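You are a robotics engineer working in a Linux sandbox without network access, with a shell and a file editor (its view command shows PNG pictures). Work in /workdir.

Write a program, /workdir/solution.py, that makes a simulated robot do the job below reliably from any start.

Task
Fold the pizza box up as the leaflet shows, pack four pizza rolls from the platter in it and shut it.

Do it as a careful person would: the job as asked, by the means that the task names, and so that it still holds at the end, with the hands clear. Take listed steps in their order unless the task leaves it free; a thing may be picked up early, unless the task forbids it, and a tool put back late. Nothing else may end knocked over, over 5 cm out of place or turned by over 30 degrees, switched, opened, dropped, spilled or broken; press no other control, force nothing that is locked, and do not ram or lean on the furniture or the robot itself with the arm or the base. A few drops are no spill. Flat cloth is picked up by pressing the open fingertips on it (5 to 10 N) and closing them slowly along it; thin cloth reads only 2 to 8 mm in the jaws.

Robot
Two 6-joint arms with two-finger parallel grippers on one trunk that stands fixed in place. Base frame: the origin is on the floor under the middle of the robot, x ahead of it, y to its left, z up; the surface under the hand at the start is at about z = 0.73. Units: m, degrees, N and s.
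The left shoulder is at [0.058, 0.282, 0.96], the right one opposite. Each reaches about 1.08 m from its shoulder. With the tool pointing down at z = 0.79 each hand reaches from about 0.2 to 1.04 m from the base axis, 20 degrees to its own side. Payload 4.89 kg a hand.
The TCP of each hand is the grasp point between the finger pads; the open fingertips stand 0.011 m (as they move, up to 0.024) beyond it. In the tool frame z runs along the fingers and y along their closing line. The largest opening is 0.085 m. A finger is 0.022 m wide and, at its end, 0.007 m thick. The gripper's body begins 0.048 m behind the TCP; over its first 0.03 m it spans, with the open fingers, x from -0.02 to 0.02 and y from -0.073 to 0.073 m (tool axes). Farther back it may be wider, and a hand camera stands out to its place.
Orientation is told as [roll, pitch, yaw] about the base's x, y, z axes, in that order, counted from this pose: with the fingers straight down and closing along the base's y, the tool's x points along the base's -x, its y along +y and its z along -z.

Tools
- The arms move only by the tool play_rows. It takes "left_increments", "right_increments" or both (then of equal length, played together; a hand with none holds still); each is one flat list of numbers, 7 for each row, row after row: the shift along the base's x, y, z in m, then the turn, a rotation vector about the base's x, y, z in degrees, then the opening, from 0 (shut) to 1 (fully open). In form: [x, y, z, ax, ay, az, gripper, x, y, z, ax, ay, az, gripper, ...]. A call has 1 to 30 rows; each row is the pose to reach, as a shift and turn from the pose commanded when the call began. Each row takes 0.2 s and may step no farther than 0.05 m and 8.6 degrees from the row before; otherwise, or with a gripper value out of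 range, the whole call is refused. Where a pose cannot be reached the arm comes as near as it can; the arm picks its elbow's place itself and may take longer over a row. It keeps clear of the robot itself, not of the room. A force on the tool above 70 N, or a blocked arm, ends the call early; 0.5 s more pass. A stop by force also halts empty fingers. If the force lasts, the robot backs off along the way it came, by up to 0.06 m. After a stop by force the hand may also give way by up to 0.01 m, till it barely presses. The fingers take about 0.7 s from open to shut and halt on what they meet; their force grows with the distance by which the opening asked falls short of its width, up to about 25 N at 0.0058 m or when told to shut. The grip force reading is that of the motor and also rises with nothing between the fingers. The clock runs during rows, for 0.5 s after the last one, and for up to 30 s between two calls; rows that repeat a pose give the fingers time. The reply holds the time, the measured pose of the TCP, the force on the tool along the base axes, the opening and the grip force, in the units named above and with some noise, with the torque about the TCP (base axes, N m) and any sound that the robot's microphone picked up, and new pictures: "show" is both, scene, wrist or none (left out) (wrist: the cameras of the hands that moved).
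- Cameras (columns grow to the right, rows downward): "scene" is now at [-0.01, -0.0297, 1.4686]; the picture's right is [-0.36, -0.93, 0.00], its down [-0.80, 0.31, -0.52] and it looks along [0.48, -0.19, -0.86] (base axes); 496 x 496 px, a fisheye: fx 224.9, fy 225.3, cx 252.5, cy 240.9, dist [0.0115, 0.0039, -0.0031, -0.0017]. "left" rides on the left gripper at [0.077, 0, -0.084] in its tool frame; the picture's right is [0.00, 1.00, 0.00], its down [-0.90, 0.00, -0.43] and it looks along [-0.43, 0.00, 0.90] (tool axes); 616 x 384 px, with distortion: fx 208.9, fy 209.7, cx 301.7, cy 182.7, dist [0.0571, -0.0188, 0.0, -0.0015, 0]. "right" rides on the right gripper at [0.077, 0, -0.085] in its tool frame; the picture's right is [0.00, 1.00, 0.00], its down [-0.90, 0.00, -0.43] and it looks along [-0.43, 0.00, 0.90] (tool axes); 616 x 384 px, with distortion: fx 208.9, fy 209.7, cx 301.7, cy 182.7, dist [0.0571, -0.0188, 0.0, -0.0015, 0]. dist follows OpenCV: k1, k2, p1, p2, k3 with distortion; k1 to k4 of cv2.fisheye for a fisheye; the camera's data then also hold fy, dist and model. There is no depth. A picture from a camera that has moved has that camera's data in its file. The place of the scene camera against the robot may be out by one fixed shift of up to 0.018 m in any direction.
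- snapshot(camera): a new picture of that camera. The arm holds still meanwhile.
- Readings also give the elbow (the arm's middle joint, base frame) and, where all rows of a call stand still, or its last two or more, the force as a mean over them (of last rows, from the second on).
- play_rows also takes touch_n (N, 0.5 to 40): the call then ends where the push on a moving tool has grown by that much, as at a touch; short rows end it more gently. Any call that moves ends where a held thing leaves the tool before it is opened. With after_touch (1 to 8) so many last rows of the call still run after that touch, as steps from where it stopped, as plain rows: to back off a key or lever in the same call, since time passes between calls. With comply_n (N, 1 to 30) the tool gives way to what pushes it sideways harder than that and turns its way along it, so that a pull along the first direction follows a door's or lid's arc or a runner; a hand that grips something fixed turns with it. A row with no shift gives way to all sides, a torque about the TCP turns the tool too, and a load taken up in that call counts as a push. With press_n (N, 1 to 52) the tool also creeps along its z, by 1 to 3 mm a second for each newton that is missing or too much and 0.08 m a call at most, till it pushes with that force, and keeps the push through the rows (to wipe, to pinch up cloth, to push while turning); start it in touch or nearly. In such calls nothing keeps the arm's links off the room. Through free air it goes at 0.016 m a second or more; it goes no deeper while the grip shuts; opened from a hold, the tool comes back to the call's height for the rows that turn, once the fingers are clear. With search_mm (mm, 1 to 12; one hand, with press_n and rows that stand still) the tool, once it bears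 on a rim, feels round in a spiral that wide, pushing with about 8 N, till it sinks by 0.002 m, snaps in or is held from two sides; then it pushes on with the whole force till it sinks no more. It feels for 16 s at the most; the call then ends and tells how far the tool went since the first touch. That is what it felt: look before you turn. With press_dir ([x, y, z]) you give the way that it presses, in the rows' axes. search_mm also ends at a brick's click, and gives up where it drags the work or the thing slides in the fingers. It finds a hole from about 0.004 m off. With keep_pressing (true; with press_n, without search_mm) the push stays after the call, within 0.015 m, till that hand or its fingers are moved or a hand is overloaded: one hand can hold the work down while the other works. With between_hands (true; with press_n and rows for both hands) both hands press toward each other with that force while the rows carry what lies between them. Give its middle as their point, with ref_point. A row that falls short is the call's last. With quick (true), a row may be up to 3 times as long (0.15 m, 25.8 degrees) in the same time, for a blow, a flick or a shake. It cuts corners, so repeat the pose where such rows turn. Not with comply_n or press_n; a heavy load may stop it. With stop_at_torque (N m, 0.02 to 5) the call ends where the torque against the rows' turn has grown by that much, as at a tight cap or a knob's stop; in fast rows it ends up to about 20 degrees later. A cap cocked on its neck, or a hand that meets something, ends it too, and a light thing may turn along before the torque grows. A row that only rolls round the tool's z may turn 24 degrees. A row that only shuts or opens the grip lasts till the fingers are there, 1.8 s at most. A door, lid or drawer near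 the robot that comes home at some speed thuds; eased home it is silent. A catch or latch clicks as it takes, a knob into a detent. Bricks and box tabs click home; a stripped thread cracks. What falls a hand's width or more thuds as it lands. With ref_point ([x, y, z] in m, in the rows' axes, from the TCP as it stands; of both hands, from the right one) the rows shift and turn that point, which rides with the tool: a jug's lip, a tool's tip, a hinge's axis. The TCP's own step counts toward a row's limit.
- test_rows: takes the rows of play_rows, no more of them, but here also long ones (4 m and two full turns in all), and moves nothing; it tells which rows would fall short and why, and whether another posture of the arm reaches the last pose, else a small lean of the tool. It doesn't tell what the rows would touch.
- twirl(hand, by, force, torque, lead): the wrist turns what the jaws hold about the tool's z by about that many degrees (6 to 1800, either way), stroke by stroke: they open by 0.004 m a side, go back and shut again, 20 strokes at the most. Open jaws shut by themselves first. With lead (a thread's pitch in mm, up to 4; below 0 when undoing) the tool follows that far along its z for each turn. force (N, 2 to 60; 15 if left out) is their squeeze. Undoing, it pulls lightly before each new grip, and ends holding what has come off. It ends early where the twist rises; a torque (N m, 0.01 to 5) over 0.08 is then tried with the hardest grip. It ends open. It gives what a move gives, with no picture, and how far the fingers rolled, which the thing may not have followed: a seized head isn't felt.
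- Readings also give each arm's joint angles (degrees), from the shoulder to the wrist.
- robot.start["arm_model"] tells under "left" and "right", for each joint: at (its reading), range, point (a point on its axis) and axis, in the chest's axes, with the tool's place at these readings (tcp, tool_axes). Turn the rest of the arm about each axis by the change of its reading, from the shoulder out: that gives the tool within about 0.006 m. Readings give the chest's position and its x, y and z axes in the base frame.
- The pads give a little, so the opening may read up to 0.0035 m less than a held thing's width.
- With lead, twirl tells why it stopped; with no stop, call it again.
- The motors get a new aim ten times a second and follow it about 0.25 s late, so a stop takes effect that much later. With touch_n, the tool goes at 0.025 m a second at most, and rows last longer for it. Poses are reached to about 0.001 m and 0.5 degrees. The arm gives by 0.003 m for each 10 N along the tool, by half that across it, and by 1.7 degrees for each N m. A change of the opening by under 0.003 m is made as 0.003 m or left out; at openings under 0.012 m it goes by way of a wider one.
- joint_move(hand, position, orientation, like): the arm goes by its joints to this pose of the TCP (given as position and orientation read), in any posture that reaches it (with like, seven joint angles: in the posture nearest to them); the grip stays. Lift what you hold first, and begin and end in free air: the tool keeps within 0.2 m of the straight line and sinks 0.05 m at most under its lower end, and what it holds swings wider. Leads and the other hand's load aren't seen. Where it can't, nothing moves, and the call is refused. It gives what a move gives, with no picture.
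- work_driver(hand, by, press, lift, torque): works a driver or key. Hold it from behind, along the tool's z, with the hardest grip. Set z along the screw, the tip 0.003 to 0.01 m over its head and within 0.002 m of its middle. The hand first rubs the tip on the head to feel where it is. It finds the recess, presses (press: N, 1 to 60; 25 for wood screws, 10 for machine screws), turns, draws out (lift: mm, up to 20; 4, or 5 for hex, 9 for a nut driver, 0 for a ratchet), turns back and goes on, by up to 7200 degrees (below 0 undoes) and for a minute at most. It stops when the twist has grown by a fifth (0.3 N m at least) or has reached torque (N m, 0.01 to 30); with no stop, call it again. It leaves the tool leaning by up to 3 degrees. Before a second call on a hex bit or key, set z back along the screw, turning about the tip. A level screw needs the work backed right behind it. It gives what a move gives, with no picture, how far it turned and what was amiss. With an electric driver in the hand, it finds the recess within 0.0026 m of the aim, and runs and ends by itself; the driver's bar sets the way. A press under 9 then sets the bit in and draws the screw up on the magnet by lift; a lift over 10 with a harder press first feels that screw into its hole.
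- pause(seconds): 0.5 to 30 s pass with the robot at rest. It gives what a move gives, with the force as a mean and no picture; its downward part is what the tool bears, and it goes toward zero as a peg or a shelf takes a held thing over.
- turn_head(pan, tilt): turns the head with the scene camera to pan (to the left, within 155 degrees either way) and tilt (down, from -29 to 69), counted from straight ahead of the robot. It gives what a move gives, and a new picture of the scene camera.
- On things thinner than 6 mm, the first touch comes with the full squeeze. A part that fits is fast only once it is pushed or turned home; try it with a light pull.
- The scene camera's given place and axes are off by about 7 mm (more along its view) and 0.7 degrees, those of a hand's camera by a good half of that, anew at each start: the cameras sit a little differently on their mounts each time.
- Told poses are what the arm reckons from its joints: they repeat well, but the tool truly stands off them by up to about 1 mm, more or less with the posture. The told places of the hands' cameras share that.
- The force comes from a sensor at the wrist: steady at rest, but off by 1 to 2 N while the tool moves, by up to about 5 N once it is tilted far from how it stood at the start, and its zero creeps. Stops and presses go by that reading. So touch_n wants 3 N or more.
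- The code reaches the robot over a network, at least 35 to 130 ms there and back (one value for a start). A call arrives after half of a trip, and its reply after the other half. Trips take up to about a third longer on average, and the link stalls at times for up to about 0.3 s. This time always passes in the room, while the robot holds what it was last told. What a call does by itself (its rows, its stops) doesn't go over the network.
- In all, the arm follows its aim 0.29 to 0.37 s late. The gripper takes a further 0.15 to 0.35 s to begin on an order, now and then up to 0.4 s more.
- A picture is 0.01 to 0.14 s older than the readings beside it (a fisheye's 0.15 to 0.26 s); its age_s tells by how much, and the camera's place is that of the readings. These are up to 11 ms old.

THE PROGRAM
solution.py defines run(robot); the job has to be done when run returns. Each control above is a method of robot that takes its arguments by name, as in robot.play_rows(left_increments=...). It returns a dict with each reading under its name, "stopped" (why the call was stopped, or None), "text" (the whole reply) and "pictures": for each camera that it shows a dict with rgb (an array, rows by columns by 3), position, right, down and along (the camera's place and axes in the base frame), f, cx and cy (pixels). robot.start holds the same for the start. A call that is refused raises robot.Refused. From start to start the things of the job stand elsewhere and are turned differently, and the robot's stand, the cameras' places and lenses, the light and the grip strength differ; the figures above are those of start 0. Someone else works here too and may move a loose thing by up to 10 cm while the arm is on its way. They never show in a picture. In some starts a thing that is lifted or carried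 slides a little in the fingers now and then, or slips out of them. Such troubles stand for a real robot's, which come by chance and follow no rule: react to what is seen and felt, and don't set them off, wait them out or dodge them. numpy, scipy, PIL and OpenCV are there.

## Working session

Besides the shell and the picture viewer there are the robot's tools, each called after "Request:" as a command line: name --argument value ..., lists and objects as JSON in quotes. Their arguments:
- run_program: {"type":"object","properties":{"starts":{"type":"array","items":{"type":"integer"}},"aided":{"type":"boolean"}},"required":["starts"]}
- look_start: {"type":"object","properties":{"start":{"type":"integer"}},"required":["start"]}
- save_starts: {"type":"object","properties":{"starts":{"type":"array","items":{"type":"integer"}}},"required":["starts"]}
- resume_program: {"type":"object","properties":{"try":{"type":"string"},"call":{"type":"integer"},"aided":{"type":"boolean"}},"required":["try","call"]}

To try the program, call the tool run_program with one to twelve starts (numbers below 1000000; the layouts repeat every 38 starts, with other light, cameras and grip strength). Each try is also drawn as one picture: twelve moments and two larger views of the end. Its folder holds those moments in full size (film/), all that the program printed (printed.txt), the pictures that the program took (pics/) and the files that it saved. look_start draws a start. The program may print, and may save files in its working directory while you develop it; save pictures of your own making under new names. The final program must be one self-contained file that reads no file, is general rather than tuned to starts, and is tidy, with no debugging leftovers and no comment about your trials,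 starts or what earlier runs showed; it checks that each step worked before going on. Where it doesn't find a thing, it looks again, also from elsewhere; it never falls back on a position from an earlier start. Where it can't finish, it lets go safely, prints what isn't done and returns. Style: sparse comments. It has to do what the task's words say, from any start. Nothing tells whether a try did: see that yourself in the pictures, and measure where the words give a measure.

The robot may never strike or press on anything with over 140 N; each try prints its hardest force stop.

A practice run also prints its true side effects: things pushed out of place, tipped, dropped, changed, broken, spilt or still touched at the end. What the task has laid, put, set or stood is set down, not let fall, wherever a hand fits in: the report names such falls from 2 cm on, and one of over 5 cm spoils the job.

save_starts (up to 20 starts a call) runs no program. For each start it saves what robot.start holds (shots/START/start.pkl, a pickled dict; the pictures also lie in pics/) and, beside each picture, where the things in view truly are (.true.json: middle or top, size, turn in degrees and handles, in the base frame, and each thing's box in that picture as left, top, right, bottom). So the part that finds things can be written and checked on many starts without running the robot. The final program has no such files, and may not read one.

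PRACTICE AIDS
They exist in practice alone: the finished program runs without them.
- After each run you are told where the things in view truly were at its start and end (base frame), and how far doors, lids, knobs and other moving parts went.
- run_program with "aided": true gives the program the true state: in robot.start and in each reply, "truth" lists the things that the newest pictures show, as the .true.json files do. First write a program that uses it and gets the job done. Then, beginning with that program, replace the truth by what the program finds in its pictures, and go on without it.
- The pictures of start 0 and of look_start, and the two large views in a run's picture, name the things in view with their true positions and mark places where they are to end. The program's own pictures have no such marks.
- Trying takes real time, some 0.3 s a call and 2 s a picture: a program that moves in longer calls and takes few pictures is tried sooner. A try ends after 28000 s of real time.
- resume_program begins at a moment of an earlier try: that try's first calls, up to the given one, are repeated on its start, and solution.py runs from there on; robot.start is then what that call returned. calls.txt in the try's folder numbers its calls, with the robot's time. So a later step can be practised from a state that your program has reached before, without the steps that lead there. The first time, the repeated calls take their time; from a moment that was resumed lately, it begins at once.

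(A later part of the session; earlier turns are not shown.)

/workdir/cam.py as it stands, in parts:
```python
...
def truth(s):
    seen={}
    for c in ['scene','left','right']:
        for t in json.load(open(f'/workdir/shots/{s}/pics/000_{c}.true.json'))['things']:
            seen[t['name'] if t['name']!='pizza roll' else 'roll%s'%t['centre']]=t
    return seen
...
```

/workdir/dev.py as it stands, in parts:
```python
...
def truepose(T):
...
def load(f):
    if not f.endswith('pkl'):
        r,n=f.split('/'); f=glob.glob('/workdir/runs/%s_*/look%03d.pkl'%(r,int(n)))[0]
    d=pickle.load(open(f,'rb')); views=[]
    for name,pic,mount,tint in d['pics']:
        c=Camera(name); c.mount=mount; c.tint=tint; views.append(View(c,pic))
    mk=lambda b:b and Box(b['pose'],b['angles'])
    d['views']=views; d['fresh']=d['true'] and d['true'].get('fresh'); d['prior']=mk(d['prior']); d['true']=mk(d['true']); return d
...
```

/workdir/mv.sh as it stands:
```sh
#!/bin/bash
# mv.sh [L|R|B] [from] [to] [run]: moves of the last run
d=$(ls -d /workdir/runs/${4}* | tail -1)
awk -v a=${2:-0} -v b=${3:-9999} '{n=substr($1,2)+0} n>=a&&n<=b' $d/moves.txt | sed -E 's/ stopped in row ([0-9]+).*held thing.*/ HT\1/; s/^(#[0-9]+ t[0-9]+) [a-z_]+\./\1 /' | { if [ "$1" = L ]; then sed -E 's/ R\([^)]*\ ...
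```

```bash
cd /workdir && python3 - <<'E'
from dev import *
for n in (4,7,13,16,23,26,32,35,41,56):
    d=load('042/%d'%n); print(n,d['who'],d['prior'].pose,d['true'].pose)
E
./mv.sh B 1 42 042 | cut -c1-200
```

```text
4 survey [  0.6698  -0.0999 121.6145] [  0.675   -0.1001 121.6748]
7 slide_to_workplace [  0.672   -0.0969 121.6442] [  0.675   -0.1003 121.6282]
13 slide_to_workplace [  0.612   -0.0669 152.    ] [  0.6554  -0.0879 135.3056]
16 slide_to_workplace [  0.6554  -0.0879 135.3056] [  0.6555  -0.0879 135.2916]
23 slide_to_workplace [  0.6154  -0.0679 152.    ] [  0.6455  -0.0837 140.7461]
26 slide_to_workplace [  0.6455  -0.0837 140.7461] [  0.6454  -0.0836 140.7664]
32 slide_to_workplace [  0.6155  -0.0637 152.    ] [  0.6426  -0.081  142.0958]
35 slide_to_workplace [  0.6426  -0.081  142.0958] [  0.6426  -0.0809 142.101 ]
41 slide_to_workplace [  0.6126  -0.061  152.    ] [  0.6346  -0.0748 144.655 ]
56 hold [  0.6336  -0.0751 144.8026] [  0.6346  -0.0748 144.6927]
#1 t6 travel L(79.5 -169.6 310.3) F(0.1 0.3 -0.2) g85.2 R(30.1 200.2 310.1) F(-0.6 -0.4 0.1) g85.2
#5 t10 travel L(-0.1 -30.0 88.8) F(0.2 0.1 0.0) g60.4 R(0.3 220.1 89.0) F(-0.3 -0.1 0.3) g60.4
#8 t11 slide_to_workplace L(4.4 -29.5 19.8) F(0.2 -0.4 0.4) g60.4 R(4.2 220.7 19.4) F(-0.3 -0.2 0.5) g60.4
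#9 t13 slide_to_workplace L(4.7 -29.7 3.1) F(2.3 0.5 8.3) g61.2 R(4.6 220.0 3.1) F(0.4 1.4 12.1) g53.6
#10 t16 slide_to_workplace L(-1.9 -30.5 3.1) F(-3.6 -0.4 6.8) g60.8 R(0.9 219.2 2.7) F(4.8 -1.2 11.1) g60.0
#11 t18 slide_to_workplace L(-0.1 -30.5 119.8) F(-0.0 -0.1 0.0) g60.4 R(0.1 220.5 119.9) F(-0.4 -0.0 0.2) g61.6
#14 t22 travel L(0.2 -30.9 89.0) F(0.0 0.4 0.0) g60.4 R(0.1 220.1 89.9) F(-0.1 -0.2 0.4) g61.6
#17 t23 slide_to_workplace L(0.3 -29.4 19.0) F(0.1 -0.6 0.2) g60.4 R(0.0 219.8 18.9) F(-0.2 -0.1 0.2) g61.2
#18 t26 slide_to_workplace L(0.6 -29.5 3.1) F(2.6 0.2 8.1) g61.2 R(0.2 219.6 2.9) F(1.1 1.3 11.7) g60.8
#19 t28 slide_to_workplace L(-7.8 -29.5 3.2) F(0.4 0.5 1.9) g60.4 R(2.6 218.6 3.2) F(0.4 -0.7 2.5) g59.2 HT10
#20 t29 slide_to_workplace L(-1.1 -30.0 3.3) F(-3.7 -0.4 6.8) g60.8 R(1.3 219.7 3.0) F(5.2 -1.7 11.9) g60.8
#21 t31 slide_to_workplace L(0.2 -29.5 118.5) F(0.0 0.0 0.0) g60.4 R(0.5 220.4 118.4) F(-0.1 -0.4 -0.3) g59.2
#24 t34 travel L(0.2 -29.8 88.5) F(-0.3 -0.1 0.1) g60.4 R(0.2 220.3 88.1) F(-0.3 -0.4 0.3) g59.2
#27 t36 slide_to_workplace L(-0.6 -30.1 19.3) F(0.4 0.2 0.5) g60.4 R(-0.2 219.8 18.7) F(-0.0 -0.3 0.6) g59.2
#28 t37 slide_to_workplace L(-0.3 -30.1 3.0) F(2.6 0.4 7.6) g60.8 R(-0.4 219.5 3.0) F(1.5 0.4 11.4) g60.4
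#29 t40 slide_to_workplace L(-2.3 -30.2 3.3) F(-3.8 -0.5 5.6) g60.8 R(0.1 219.9 3.0) F(3.8 0.3 11.4) g60.8
#30 t42 slide_to_workplace L(0.1 -29.8 119.5) F(-0.1 0.3 -0.3) g60.4 R(-0.1 219.8 119.4) F(0.0 0.0 -0.3) g59.2
#33 t45 travel L(-0.4 -30.1 89.6) F(-0.0 0.2 0.1) g60.4 R(-0.0 219.7 88.9) F(0.2 -0.1 0.3) g59.2
#36 t46 slide_to_workplace L(-0.3 -29.9 18.9) F(0.0 0.3 -0.1) g60.4 R(0.2 220.0 18.3) F(-0.2 -0.2 0.0) g59.2
#37 t49 slide_to_workplace L(-0.2 -30.1 3.2) F(2.2 0.2 9.6) g60.4 R(-0.2 219.7 2.9) F(1.5 0.8 10.1) g60.0
#38 t52 slide_to_workplace L(-2.2 -30.1 3.3) F(-4.7 -0.3 8.1) g60.0 R(-0.8 219.5 2.9) F(1.6 0.2 10.5) g60.4
#39 t54 slide_to_workplace L(0.3 -29.8 119.0) F(-0.1 0.2 -0.6) g59.2 R(-0.2 220.4 118.7) F(-0.1 0.0 0.2) g59.2
#42 t55 travel L(-0.1 -80.0 159.9) F(0.3 0.2 -0.2) g85.2 R(-0.0 200.0 159.8) F(-0.2 -0.2 -0.1) g85.2
```

```bash
cd /workdir && grep -H "slide_to" runs/03*/moves.txt runs/04[01]*/moves.txt | cut -c1-220 | head -20; grep -H "slide_to" runs/03*/printed.txt | cut -c1-200 | head; echo; grep prise runs/042*/moves.txt | sed -E 's/ stopped in.*//' | cut -c1-170 | head -50
```

```text
runs/034_start25/moves.txt:#5 t12 slide_to_workplace.travel L(-0.3 -29.8 89.1) F(-0.2 0.5 0.3) g60.4 R(-0.3 220.6 89.0) F(0.6 -0.0 0.1) g60.4
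runs/034_start25/moves.txt:#8 t14 set_up.slide_to_workplace L(-4.5 -27.6 19.1) F(-0.1 0.0 -0.1) g60.4 R(-5.1 223.2 19.0) F(0.4 0.1 0.3) g60.4
runs/034_start25/moves.txt:#9 t16 set_up.slide_to_workplace L(-4.5 -27.2 3.5) F(2.9 0.6 9.1) g60.8 R(-5.2 222.8 3.2) F(2.4 0.9 11.9) g61.2
runs/034_start25/moves.txt:#10 t18 set_up.slide_to_workplace L(-0.7 -29.7 3.6) F(-2.1 0.6 6.4) g60.8 R(-1.0 220.9 3.2) F(-2.3 5.4 10.0) g61.6
runs/034_start25/moves.txt:#11 t20 set_up.slide_to_workplace L(0.4 -30.3 53.5) F(0.1 -0.0 -0.4) g60.4 R(-0.2 219.7 53.8) F(0.3 -0.5 -0.1) g60.4 stopped in row 3 (right hand): the held thing left the tool; the commanded p
runs/034_start25/moves.txt:#12 t21 set_up.slide_to_workplace L(0.4 -30.3 119.3) F(0.1 -0.3 -0.5) g60.4 R(0.1 219.9 119.2) F(0.1 0.2 -0.2) g60.4
runs/034_start25/printed.txt:  #7 t12 slide_to_workplace LOST BAD 0.2s
runs/034_start25/printed.txt:   #11 set_up.slide_to_workplace stopped in row 3 (right hand): the held thing left the tool; the commanded pose is now the
runs/034_start25/printed.txt:  #14 t21 slide_to_workplace LOST BAD 0.4s

#62 t77 fold.prise L(-1.4 -34.7 6.0) F(7.3 2.0 36.1) g42.4 R(-119.7 45.8 8.9) F(0.0 -0.6 0.5) g50.0
#63 t78 fold.prise L(-1.4 -34.8 6.0) F(7.2 1.8 35.7) g42.4 R(-120.3 44.4 2.1) F(-0.6 0.4 7.0) g50.8
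#64 t80 fold.prise L(-1.5 -34.7 6.0) F(7.6 1.8 36.3) g42.4 R(-111.2 45.0 3.3) F(-11.8 -1.3 -0.2) g52.4
#65 t84 fold.prise L(-1.5 -34.8 6.0) F(7.9 1.6 35.9) g42.4 R(-97.9 44.9 50.7) F(-8.8 0.8 4.0) g52.0
#66 t85 fold.prise L(-1.5 -34.8 6.0) F(8.1 1.5 36.8) g42.4 R(-123.9 44.8 47.0) F(0.8 -1.8 0.9) g50.0
#73 t105 fold.prise L(-1.3 -34.7 6.0) F(6.2 1.7 35.4) g42.4 R(120.0 44.2 8.9) F(-0.2 -0.2 -0.2) g50.0
#74 t106 fold.prise L(-1.3 -34.7 6.0) F(6.0 1.6 35.6) g42.4 R(119.1 44.6 1.0) F(0.7 0.4 3.7) g50.0
#75 t108 fold.prise L(-2.2 -34.9 6.0) F(4.4 1.1 35.1) g42.0 R(110.0 45.0 1.9) F(7.7 -0.0 1.1) g51.6
#76 t112 fold.prise L(-2.6 -35.6 5.8) F(2.1 1.2 36.1) g42.4 R(96.1 45.2 47.4) F(9.9 3.6 1.9) g52.4
#77 t113 fold.prise L(-2.7 -35.5 5.8) F(2.2 1.3 36.1) g42.4 R(123.6 44.5 47.4) F(-0.6 1.3 -1.3) g50.0
#124 t213 raise_front.prise L(-0.8 -181.4 9.1) F(0.0 -0.4 -0.1) g50.0 R(-0.1 35.5 6.4) F(3.0 0.9 35.1) g42.4
#125 t214 raise_front.prise L(-0.4 -181.6 2.0) F(-0.6 -0.3 5.1) g50.4 R(-0.1 35.5 6.4) F(3.0 0.7 34.5) g42.4
#126 t216 raise_front.prise L(-0.6 -172.2 3.6) F(0.5 -8.7 -0.5) g52.0 R(-0.1 35.5 6.4) F(2.8 1.3 35.1) g42.4
#127 t220 raise_front.prise L(-0.7 -147.8 55.7) F(0.7 -6.7 3.9) g51.6 R(-0.1 35.8 6.3) F(2.3 1.7 34.4) g42.4
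#128 t221 raise_front.prise L(-0.5 -184.2 50.2) F(-0.4 -0.4 -0.4) g50.0 R(-0.1 35.7 6.3) F(3.0 2.0 35.3) g42.4
#162 t293 raise_back.prise L(-2.2 -30.7 6.3) F(5.3 1.8 35.1) g42.8 R(-0.1 339.4 8.3) F(-0.1 -0.4 -0.2) g50.0
#163 t294 raise_back.prise L(-2.1 -30.7 6.2) F(4.6 1.6 34.6) g42.4 R(-1.0 340.1 1.7) F(2.6 1.0 9.4) g51.2
#164 t296 raise_back.prise L(-2.2 -30.6 6.2) F(4.9 1.5 34.8) g42.4 R(-0.7 330.4 2.0) F(-0.3 12.4 2.0) g52.8
#165 t300 raise_back.prise L(-2.9 -32.5 6.1) F(5.1 -3.3 35.9) g42.8 R(-1.0 319.6 42.8) F(-0.3 7.6 2.3) g52.0
#166 t302 raise_back.prise L(-3.0 -32.5 6.1) F(5.0 -3.2 36.3) g42.8 R(-0.2 343.6 42.2) F(-0.2 -1.1 -1.1) g50.4
#191 t362 fold.prise L(-0.2 180.1 6.0) F(4.6 -1.3 35.4) g42.4 R(-106.9 245.0 8.6) F(-0.1 -0.2 0.1) g49.6
#192 t363 fold.prise L(-0.2 180.0 6.0) F(4.3 -1.0 35.7) g42.4 R(-107.9 244.9 2.2) F(-0.3 0.6 5.7) g50.4
#193 t366 fold.prise L(-0.3 180.0 6.0) F(4.7 -1.2 36.1) g42.4 R(-98.3 245.0 4.1) F(-9.9 -0.4 0.1) g51.6
#194 t369 fold.prise L(-0.3 180.0 6.0) F(4.7 -1.2 35.8) g42.4 R(-88.1 245.0 43.9) F(-9.4 -1.2 3.3) g51.6
#195 t370 fold.prise L(-0.3 180.0 6.0) F(4.6 -1.4 35.9) g42.4 R(-111.2 245.7 43.9) F(0.5 -2.0 0.7) g49.6
#202 t387 fold.prise L(-1.0 179.1 6.0) F(4.3 -0.6 35.3) g42.4 R(106.9 244.9 9.0) F(-0.1 0.2 0.0) g49.6
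#203 t388 fold.prise L(-0.9 179.2 6.0) F(3.9 -0.8 35.2) g42.4 R(107.2 244.6 2.0) F(0.6 1.0 7.4) g50.4
#204 t391 fold.prise L(-1.0 179.2 6.0) F(3.9 -0.8 35.2) g42.4 R(97.5 245.1 2.6) F(10.4 -1.9 -0.1) g52.0
#205 t394 fold.prise L(-1.2 179.1 6.0) F(3.8 -0.8 35.6) g42.4 R(82.9 244.8 42.4) F(-1.0 1.0 -1.2) g49.6
#206 t395 fold.prise L(-1.2 179.1 6.0) F(3.7 -1.1 35.0) g42.4 R(110.7 245.2 42.9) F(-0.8 1.2 -1.2) g49.6
#221 t420 fold.prise L(-2.1 180.7 5.9) F(6.9 1.4 35.6) g43.2 R(107.6 244.7 8.6) F(-0.7 0.1 0.1) g49.6
#222 t422 fold.prise L(-2.1 180.7 5.9) F(6.7 1.2 35.2) g43.2 R(107.4 244.6 1.9) F(0.8 1.1 8.2) g50.8
#223 t424 fold.prise L(-2.2 180.7 5.9) F(6.4 1.1 34.9) g43.2 R(97.4 245.1 2.3) F(9.2 -2.2 0.0) g51.6
#224 t427 fold.prise L(-2.7 180.6 5.9) F(4.7 1.1 34.3) g43.2 R(87.3 245.4 42.2) F(10.1 3.4 1.9) g52.0
#225 t428 fold.prise L(-2.8 180.7 5.9) F(4.7 0.5 34.4) g43.2 R(111.0 245.1 42.7) F(-1.1 1.4 -0.9) g49.6
```

```bash
cd /workdir && cat t4.py; cat cam.py | head -60; python3 - <<'E'
from dev import *
for s in range(38):
    T=cam.truth(s) if hasattr(cam,'truth') else None
    break
print(type(T), list(T)[:30] if T else None)
E
```

```text
from dev import *
for s in range(38):
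    st=cam.start(s); T=cam.truth(s); tp=truepose(T); out=[]
    rolls=np.array([t['centre'] for k,t in T.items() if k.startswith('roll')]); c=rolls.mean(0)
    for k,p in st['pictures'].items():
        v=View(k,p,np.zeros(6))
        def col(P):
            a=v.sample(v.project(P)[None],v.rgb)[0]; a=a[np.isfinite(a[:,0])&(a.max(1)>.24*v.level)]
            return np.median(a,0) if len(a) else np.full(3,np.nan)
        card=col(place(tp,grid(span(.07,.01),np.arange(-.18,.3,.01),[.003])))
        wood=col(place(tp,grid([-.16,-.17],np.arange(-.18,.3,.01),[.0])))
        pl=col(c+grid(span(.015,.005),span(.015,.005),[-.011]))
        ro=col((rolls[:,None]+grid(span(.012,.004),span(.012,.004),[.011])).reshape(-1,3))
        tint=card/card.mean(); ch=lambda a:1-(a/tint)[2]/(a/tint)[0]
        out.append('%s c%3.0f %.2f w%.2f/%.2f p%5.2f/%.2f r%.2f/%.2f'%(k[0],card.max(),1-card[2]/card[0],ch(wood),wood[0]/v.level,1-(pl/tint)[0]/(pl/tint)[2],pl[2]/v.level,ch(ro),(ro/tint)[1]/(ro/tint)[0]))
    print('%2d'%s,' | '.join(out))
import numpy as np, cv2, pickle, json
def project(p, P):
    P=np.atleast_2d(P)-np.array(p['position'])
    X=np.stack([P@np.array(p['right']),P@np.array(p['down']),P@np.array(p['along'])],-1)
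    d=np.array(p['dist'])
    if p['model']=='fisheye':
        r=np.hypot(X[...,0],X[...,1])+1e-12; th=np.arctan2(r,X[...,2])
        t=th*(1+d[0]*th**2+d[1]*th**4+d[2]*th**6+d[3]*th**8)
        x=X[...,0]*t/r; y=X[...,1]*t/r
    else:
        z=np.maximum(X[...,2],1e-6); a=X[...,0]/z; b=X[...,1]/z; r2=np.minimum(a*a+b*b,4.0)
        k=1+d[0]*r2+d[1]*r2**2+d[4]*r2**3
        x=a*k+2*d[2]*a*b+d[3]*(r2+2*a*a); y=b*k+d[2]*(r2+2*b*b)+2*d[3]*a*b
    return np.stack([p['cx']+p['f']*x,p['cy']+p['fy']*y],-1)
def ortho(p,c,yaw,w,h,res,z=0.733):
    a=np.radians(yaw); u=np.array([np.cos(a),np.sin(a),0]); v=np.array([-np.sin(a),np.cos(a),0])
    X,Y=np.meshgrid((np.arange(int(w/res))-int(w/res)/2)*res,-(np.arange(int(h/res))-int(h/res)/2)*res)
    P=np.array([c[0],c[1],z])+X[...,None]*u+Y[...,None]*v
    q=project(p,P).astype(np.float32)
    return cv2.remap(p['rgb'],q[...,0],q[...,1],cv2.INTER_CUBIC)
def start(s): return pickle.load(open(f'/workdir/shots/{s}/start.pkl','rb'))
def truth(s):
    seen={}
    for c in ['scene','left','right']:
        for t in json.load(open(f'/workdir/shots/{s}/pics/000_{c}.true.json'))['things']:
            seen[t['name'] if t['name']!='pizza roll' else 'roll%s'%t['centre']]=t
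    return seen
def load(path):
    from PIL import Image
    p=json.load(open(path.replace('.png','.json'))); p['rgb']=np.array(Image.open(path).convert('RGB')); return p
<class 'dict'> ['pizza box', 'roll[0.95, 0.065, 0.745]', 'pizza box inside', 'roll[0.885, 0.13, 0.745]', 'roll[0.945, 0.189, 0.745]', 'roll[1.01, 0.124, 0.745]', 'pizza box back wall', 'pizza box left back ear', 'pizza box lid', 'pizza box left lid wing', 'pizza box left side', 'pizza box right back ear', 'pizza box right lid wing', 'pizza box lid flap', 'pizza box right side', 'pizza box right front ear']
```

```bash
cd /workdir && cat t3.py; echo ------; cat t2.py | head -40; python3 - <<'E'
from dev import *
for s in range(38):
    T=cam.truth(s); tp=truepose(T)
    rolls=np.array([t['centre'] for k,t in T.items() if k.startswith('roll')])
    print(s,tp.round(3),rolls.mean(0)[:2].round(3),len(rolls),[ (k,T[k]['centre'][:2],T[k].get('yaw')) for k in T if k in('platter','pizza box leaflet')])
E
```

```text
from dev import *
import time,sys
ims=[]
for s in map(int,sys.argv[1:]):
    st=cam.start(s); T=cam.truth(s); tp=truepose(T)
    arms={h:Arm(st,h) for h in (LEFT,RIGHT)}
    if not ims:
        for h in arms:
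            a=arms[h]; print(vars(a), a.posture(np.array(st[h+'_position']),tool(180)),st[h+'_joint angles'])
    C={k:Camera(k) for k in st['pictures']}
    for k,p in st['pictures'].items(): C[k].balance(p,Box(tp))
    V={k:View(C[k],p) for k,p in st['pictures'].items()}
    f=fit([V['left'],V['right']],Box(tp),mounts=[V['left'].mount,V['right'].mount])
    t=time.time(); g=Ground(V.values(),f); t1=time.time()-t
    p,gain=choose_workplace(f,g,arms)
    m=[arms[h].margin(place(p,np.array(tip)-.02*ax[:,2]),turn(Z,p[2])@ax) for h,tip,ax in WORKING_POSES]
    print(s,f.pose.round(3),p.round(3),'gain %.1f cost %.1f'%(gain**.5*1000,awkwardness(p[None],g,arms)[0]**.5*1000),np.int32(np.array(m)*1000),np.int32(g.at(g.table,place(p,BORNE))*1000),int(g.at(g.leaflet,place(p,WRIST_ROOM)).min()*1000),'%.1f %.1f'%(t1,time.time()-t))
    cells=grid(np.arange(300),np.arange(300)).reshape(300,300,2)[...,::-1]; im=np.nan_to_num(V["scene"].sample(V["scene"].project(np.dstack([g.corner+cells*g.CELL,np.full((300,300),TABLE)])),V["scene"].rgb)).clip(0,255).astype(np.uint8); im[abs(g.table)<.006]=(255,0,255); im[g.platter<0]=(0,80,255); im[g.leaflet<0]=(200,200,255)
    for pose,c in ((f.pose,(255,255,255)),(p,(0,255,0))):
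        for q in PANELS.values(): cv2.polylines(im,[np.int32((place(pose,q.corners)[:,:2]-g.corner)/g.CELL)],True,c)
    l=T.get('pizza box leaflet')
    if l: cv2.polylines(im,[np.int32((place((*l['centre'][:2],l['yaw']),[(-.21,-.097,0),(.21,-.097,0),(.21,.097,0),(-.21,.097,0)])[:,:2]-g.corner)/g.CELL)],True,(255,0,0))
    for a in arms.values(): cv2.circle(im,tuple(np.int32((a.base[:2]-g.corner)/g.CELL).tolist()),5,(255,255,0),-1)
    im=np.ascontiguousarray(im.transpose(1,0,2)[::-1,::-1]); cv2.putText(im,str(s),(3,15),0,.5,(255,255,0)); ims.append(im)
sheet([cv2.resize(m,(230,230),interpolation=cv2.INTER_AREA) for m in ims],8)
------
from dev import *
from collections import defaultdict
res=defaultdict(list); acc=0; cnt=0
gx,gy=np.meshgrid(np.arange(-.15,.15,.0004),np.arange(.37,-.215,-.0004))
G=np.stack([gx,gy,0*gx+CARD],-1)
for s in range(38):
    st=cam.start(s); tp=truepose(cam.truth(s))
    V={k:View(k,p,np.zeros(6)) for k,p in st['pictures'].items() if k!='scene'}
    f=fit(list(V.values()),Box(tp),mounts=[V['left'].mount,V['right'].mount],reaches=(12,8,6,4,3,2,2))
    for v in V.values():
        o=Outline(v,f); m=o.match(4)
        org,_=v.camera()
        for loc,ow,d,w,n,px in zip(o.local,o.owner,m,o.world,o.normals,o.pixels):
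            if not np.isfinite(d): continue
            name=o.names[ow]; p=PANELS[name]; i=np.argmin(np.linalg.norm(p.rim[:,:2]-loc[:2],axis=1))
            nw=turn(Z,f.pose[2])@p.rim_normals[i]
            k=(v.project(w+nw*.001)-px)@n
            if k>0.45: res[name,i].append((d/k,k))
        a=v.sample(v.project(place(f.pose,G)),np.where(v.hidden[...,None],np.nan,v.rgb).astype(np.float32))
        wt=np.isfinite(a[...,:1])/np.linalg.norm(place(f.pose,G)-org,axis=-1,keepdims=True)**6
        acc=acc+np.nan_to_num(a)*wt; cnt=cnt+wt
for name,p in PANELS.items():
    out=[]
    for i in range(len(p.rim)):
        if len(res[name,i])>5: out.append('(%.0f,%.0f)%+.1f'%(*p.rim[i,:2]*1000,np.median([x[0] for x in res[name,i]])))
    print(name,' '.join(out[::1 if len(out)<22 else 2]))
im=(acc/cnt).clip(0,255).astype(np.uint8).copy()
for p in PANELS.values():
    q=np.c_[(p.corners[:,0]+.15)/.0004,(.37-p.corners[:,1])/.0004]
    cv2.polylines(im,[np.int32(q*16)],True,(0,0,255),1,cv2.LINE_AA,4)
Image.fromarray(im).rotate(90,expand=True).save('tmp/a.png')
0 [  0.675  -0.1   121.607] [0.948 0.127] 4 []
1 [  0.491   0.332 171.954] [0.528 0.628] 4 [('platter', [0.528, 0.628], -89.0)]
2 [  0.796  -0.133 118.45 ] [0.93  0.149] 4 []
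3 [  0.664  -0.061 112.347] [0.88 0.19] 4 []
4 [  0.703  -0.099 124.045] [1.006 0.082] 4 []
5 [   0.491    0.242 -170.449] [0.513 0.624] 4 [('platter', [0.513, 0.624], -7.0)]
6 [  0.686  -0.208 139.052] [0.945 0.077] 4 []
7 [  0.75   -0.082 118.611] [0.926 0.172] 4 []
8 [  0.627  -0.113 119.591] [0.883 0.117] 4 [('pizza box leaflet', [0.966, -0.374], -148.0)]
9 [  0.699  -0.061 170.982] [0.966 0.168] 4 []
10 [  0.742  -0.091 116.404] [0.96  0.221] 4 []
11 [  0.69   -0.25  142.051] [0.835 0.037] 4 [('platter', [0.835, 0.037], -144.0)]
12 [   0.435    0.255 -168.661] [0.555 0.628] 4 [('platter', [0.555, 0.628], -87.0)]
13 [  0.632  -0.299 122.99 ] [ 0.889 -0.012] 4 []
14 [ 0.648 -0.134 95.63 ] [0.943 0.105] 4 [('pizza box leaflet', [0.923, -0.284], -129.0)]
15 [  0.676  -0.042 154.835] [0.866 0.279] 4 []
16 [  0.668  -0.235 120.416] [0.915 0.022] 4 []
17 [  0.605  -0.105 154.277] [0.851 0.163] 4 []
18 [  0.638  -0.167 106.761] [ 0.98  -0.016] 4 [('pizza box leaflet', [0.987, -0.399], -132.0)]
19 [  0.689  -0.18  133.278] [0.93  0.083] 4 []
20 [  0.699  -0.051 120.909] [0.966 0.118] 4 []
21 [  0.651  -0.195 142.471] [0.82  0.114] 4 []
22 [   0.557    0.33  -178.923] [0.53 0.66] 4 [('platter', [0.53, 0.66], -90.0)]
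23 [  0.676  -0.211 117.918] [0.871 0.04 ] 4 []
24 [  0.406   0.333 179.452] [0.504 0.628] 4 [('platter', [0.504, 0.628], -87.0)]
25 [  0.645  -0.137 143.803] [0.879 0.115] 4 [('pizza box leaflet', [0.91, -0.307], -118.0)]
26 [  0.723  -0.209 126.616] [0.951 0.002] 4 []
27 [  0.722  -0.153 122.5  ] [0.976 0.122] 4 []
28 [  0.685  -0.147 157.5  ] [1.008 0.166] 4 []
29 [  0.661  -0.119 145.598] [0.904 0.111] 4 []
30 [  0.635  -0.018 104.5  ] [0.928 0.143] 4 []
31 [ 0.675 -0.244 95.5  ] [ 0.962 -0.016] 4 [('pizza box leaflet', [1.004, -0.399], -138.0)]
32 [  0.419   0.348 179.593] [0.492 0.678] 4 [('platter', [0.492, 0.678], -90.0)]
33 [   0.549    0.278 -168.617] [0.476 0.641] 4 [('platter', [0.476, 0.641], 41.0)]
34 [   0.588    0.254 -160.317] [0.598 0.624] 4 []
35 [  0.608  -0.197 127.789] [ 0.914 -0.063] 4 []
36 [  0.644  -0.024 147.385] [0.905 0.181] 4 [('pizza box leaflet', [0.958, -0.234], -133.0)]
37 [  0.694  -0.237 120.37 ] [0.956 0.032] 4 []
```

```bash
cd /workdir && python3 t3.py $(seq 0 37) 2>&1 | tail -38 | cut -c1-210
```

```text
0 [  0.67   -0.097 121.64 ] [  0.61   -0.067 152.   ] gain 267.1 cost 18.0 [198 202 112 233 163 196 133 234  33  26  57] [199  10 255  66  76 196 139 143] -6 0.4 1.5
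1 [  0.492   0.331 171.946] [  0.512   0.081 168.   ] gain 426.9 cost 12.2 [220 221 254 131 314  33 109 251  54  49  34] [329 134 179  89 250  40  70  20] 10 0.3 1.4
2 [  0.793  -0.134 118.196] [  0.653  -0.114 148.   ] gain 590.4 cost 6.8 [121 126  40 227 105 256 114 241  44  48  40] [210  13 248  52  92 189 118 143] 38 0.3 1.3
3 [  0.661  -0.061 112.337] [  0.651  -0.101 148.   ] gain 197.4 cost 3.9 [127 133  49 224 116 250 114 249  51  43  39] [269  73 315 118 150 203 174 157] 83 0.4 1.5
4 [  0.705  -0.097 124.122] [  0.625  -0.067 152.   ] gain 230.6 cost 3.7 [183 188  98 232 153 208 118 243  45  42  43] [231  38 271  76 114 225 139 178] 97 0.4 1.6
5 [   0.491    0.239 -170.575] [   0.461    0.109 -176.   ] gain 313.4 cost 17.9 [ 77  89 217  42 277  26  81 197  27 138  15] [280  80 210  99 166  60  44  20] 24 0.3 1.3
6 [  0.688  -0.207 138.601] [  0.628  -0.067 152.   ] gain 215.2 cost 6.9 [181 186  97 231 152 209 115 245  47  44  41] [210  20 269  80  84 209 157 153] 6 0.3 1.0
7 [  0.746  -0.084 118.497] [  0.646  -0.104 148.   ] gain 363.0 cost 5.4 [131 137  52 226 117 248 120 243  44  38  45] [245  48 283  85 125 191 150 146] 20 0.3 1.3
8 [  0.623  -0.118 119.811] [  0.643  -0.108 152.   ] gain 357.9 cost 9.1 [153 156  62 242 110 250 109 222  31  71  37] [255  64 304 115 134 237 185 185] 10 0.4 1.4
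9 [  0.701  -0.063 170.933] [  0.631  -0.073 152.   ] gain 201.7 cost 3.6 [176 180  90 233 144 216 113 242  45  49  39] [266  76 308 129 143 157 118 108] 56 0.4 1.3
10 [  0.737  -0.09  116.366] [  0.647  -0.11  148.   ] gain 371.3 cost 4.1 [128 133  48 227 112 252 120 240  42  41  45] [266  66 290 108 146 139 111  94] 35 0.4 1.4
11 [  0.685  -0.249 142.426] [  0.585  -0.209 188.   ] gain 208.8 cost 19.0 [296 291 158 276  21 239  98  13  28 271  65] [146  31 311 195  17 315 203 241] -5 0.4 1.5
12 [   0.43     0.251 -168.729] [   0.49     0.091 -188.   ] gain 338.5 cost 15.5 [175 178 263  98 297  20 109 236  41  61  36] [340 140 174  99 255  35  60  15] 15 0.3 1.4
13 [  0.628  -0.303 122.708] [  0.618  -0.143 180.   ] gain 434.5 cost 30.4 [309 281 146 300  62 313  62  91  24 302  17] [142  -5 280 136  10 360 262 322] 13 0.4 1.3
14 [ 0.646 -0.135 95.908] [  0.606  -0.025 156.   ] gain 382.1 cost 8.2 [235 239 147 236 192 165 111 250  52  48  36] [200  17 269  83  76 247 164 192] 5 0.4 1.4
15 [  0.673  -0.04  154.617] [  0.603  -0.03  156.   ] gain 71.9 cost 3.3 [237 240 147 238 190 167 115 243  45  46  41] [248  62 311 128 123 185 143 132] 43 0.3 1.4
16 [  0.669  -0.239 120.37 ] [  0.619  -0.119 148.   ] gain 481.9 cost 21.7 [151 156  67 232 124 238 149 214  12  15  75] [199   5 238  41  83 238 104 178] 5 0.3 1.5
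17 [  0.603  -0.106 154.657] [  0.603  -0.036 156.   ] gain 56.8 cost 7.8 [235 238 144 239 186 171 116 239  42  47  42] [199  17 266  83  73 276 164 220] 10 0.3 1.3
18 [  0.639  -0.17  106.528] [  0.649  -0.11  148.   ] gain 435.7 cost 5.2 [125 131  45 227 110 255 117 241  43  43  43] [217  20 262  66  94 266 136 210] 65 0.4 1.4
19 [  0.682  -0.18  133.616] [  0.652  -0.1   148.   ] gain 175.6 cost 4.5 [126 132  48 224 116 250 113 251  53  43  38] [255  59 301 104 136 241 171 196] 28 0.4 1.6
20 [  0.697  -0.052 120.958] [  0.627  -0.072 152.   ] gain 183.1 cost 8.7 [180 184  94 233 148 213 117 240  42  45  43] [203  13 255  66  83 213 136 160] 5 0.4 1.6
21 [  0.647  -0.197 142.527] [  0.597  -0.117 184.   ] gain 73.3 cost 33.3 [275 306 190 296  91 299  65  84  23 306  21] [139   6 287 150   5 374 284 315] 10 0.4 1.5
22 [   0.556    0.328 -178.907] [   0.446    0.118 -172.   ] gain 564.5 cost 37.0 [ 39  54 187  19 264  26  74 187  25 159  10] [227  30 190  65 114  35  15 -10] 42 0.3 1.3
23 [  0.673  -0.212 117.615] [  0.643  -0.172 148.   ] gain 480.3 cost 40.5 [107 110  16 208  66 271 131 192   1  62  60] [210  13 252  55  90 241 122 196] 5 0.3 1.3
24 [  0.409   0.334 179.443] [  0.459   0.114 184.   ] gain 318.9 cost 20.3 [ 75  87 214  38 273  21  80 201  29 137  13] [299  99 205 110 185  55  44  15] 5 0.3 1.4
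25 [  0.646  -0.138 144.   ] [  0.626  -0.088 152.   ] gain 48.3 cost 10.6 [176 180  87 238 137 223 122 227  30  48  48] [217  27 276  87  94 252 160 199] 10 0.4 1.5
26 [  0.719  -0.207 126.674] [  0.639  -0.147 148.   ] gain 391.7 cost 15.7 [122 126  34 226  89 266 133 206  11  46  60] [227  31 266  69 110 259 132 206] 10 0.4 1.5
27 [  0.722  -0.155 122.679] [  0.652  -0.115 148.   ] gain 369.8 cost 5.8 [121 126  40 228 105 256 116 239  42  48  42] [217  20 259  62  97 185 129 139] 62 0.4 1.3
28 [  0.683  -0.146 157.764] [  0.653  -0.106 148.   ] gain 56.1 cost 4.1 [123 129  44 225 111 254 113 247  49  46  38] [256  59 284  85 143 148 129 108] 35 0.3 1.3
29 [  0.658  -0.118 145.606] [  0.648  -0.118 148.   ] gain 5.9 cost 6.4 [124 129  42 229 105 258 120 234  37  45  46] [215  17 252  52  97 234 115 189] 120 0.4 1.5
30 [  0.634  -0.018 104.339] [  0.604  -0.038 156.   ] gain 87.4 cost 5.6 [234 236 142 240 183 173 116 237  40  48  42] [213  31 287 104  87 227 174 167] 15 0.4 1.5
31 [ 0.673 -0.242 95.869] [  0.663  -0.162 152.   ] gain 705.2 cost 17.7 [115 115  16 207  55 282  97 197  19 111  29] [199  10 259  73  73 259 150 203] 13 0.3 1.3
32 [  0.418   0.348 180.055] [  0.558   0.128 156.   ] gain 343.3 cost 21.7 [304 314 205 181 274  26  95 268 159  17  12] [315 248 140 160 375  15  74  15] 31 0.3 1.3
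33 [   0.549    0.278 -168.498] [   0.569    0.208 -220.   ] gain 490.7 cost 8.6 [219 239 141  98 186  40 119 113 308  40  28] [359 250 210 125 380 110  49  85] 61 0.4 1.5
34 [   0.59     0.253 -159.963] [   0.53     0.103 -196.   ] gain 584.8 cost 16.6 [259 255 235 149 306  23  98 295  94  38  21] [295  99 170  44 220  35  35  20] 20 0.4 1.4
35 [  0.602  -0.199 127.718] [  0.642  -0.129 152.   ] gain 335.6 cost 11.3 [146 148  52 243  94 265 113 206  18  78  42] [206  17 259  69  83 273 139 213] 61 0.3 1.0
36 [  0.642  -0.026 147.662] [  0.602  -0.026 156.   ] gain 13.4 cost 4.7 [239 242 149 236 193 164 115 246  48  44  40] [245  62 315 129 122 227 181 171] 17 0.3 1.5
37 [  0.691  -0.236 119.991] [  0.651  -0.106 148.   ] gain 489.7 cost 4.8 [126 131  46 226 112 253 116 245  47  43  41] [220  20 255  55 101 249 118 192] 74 0.3 1.4
```

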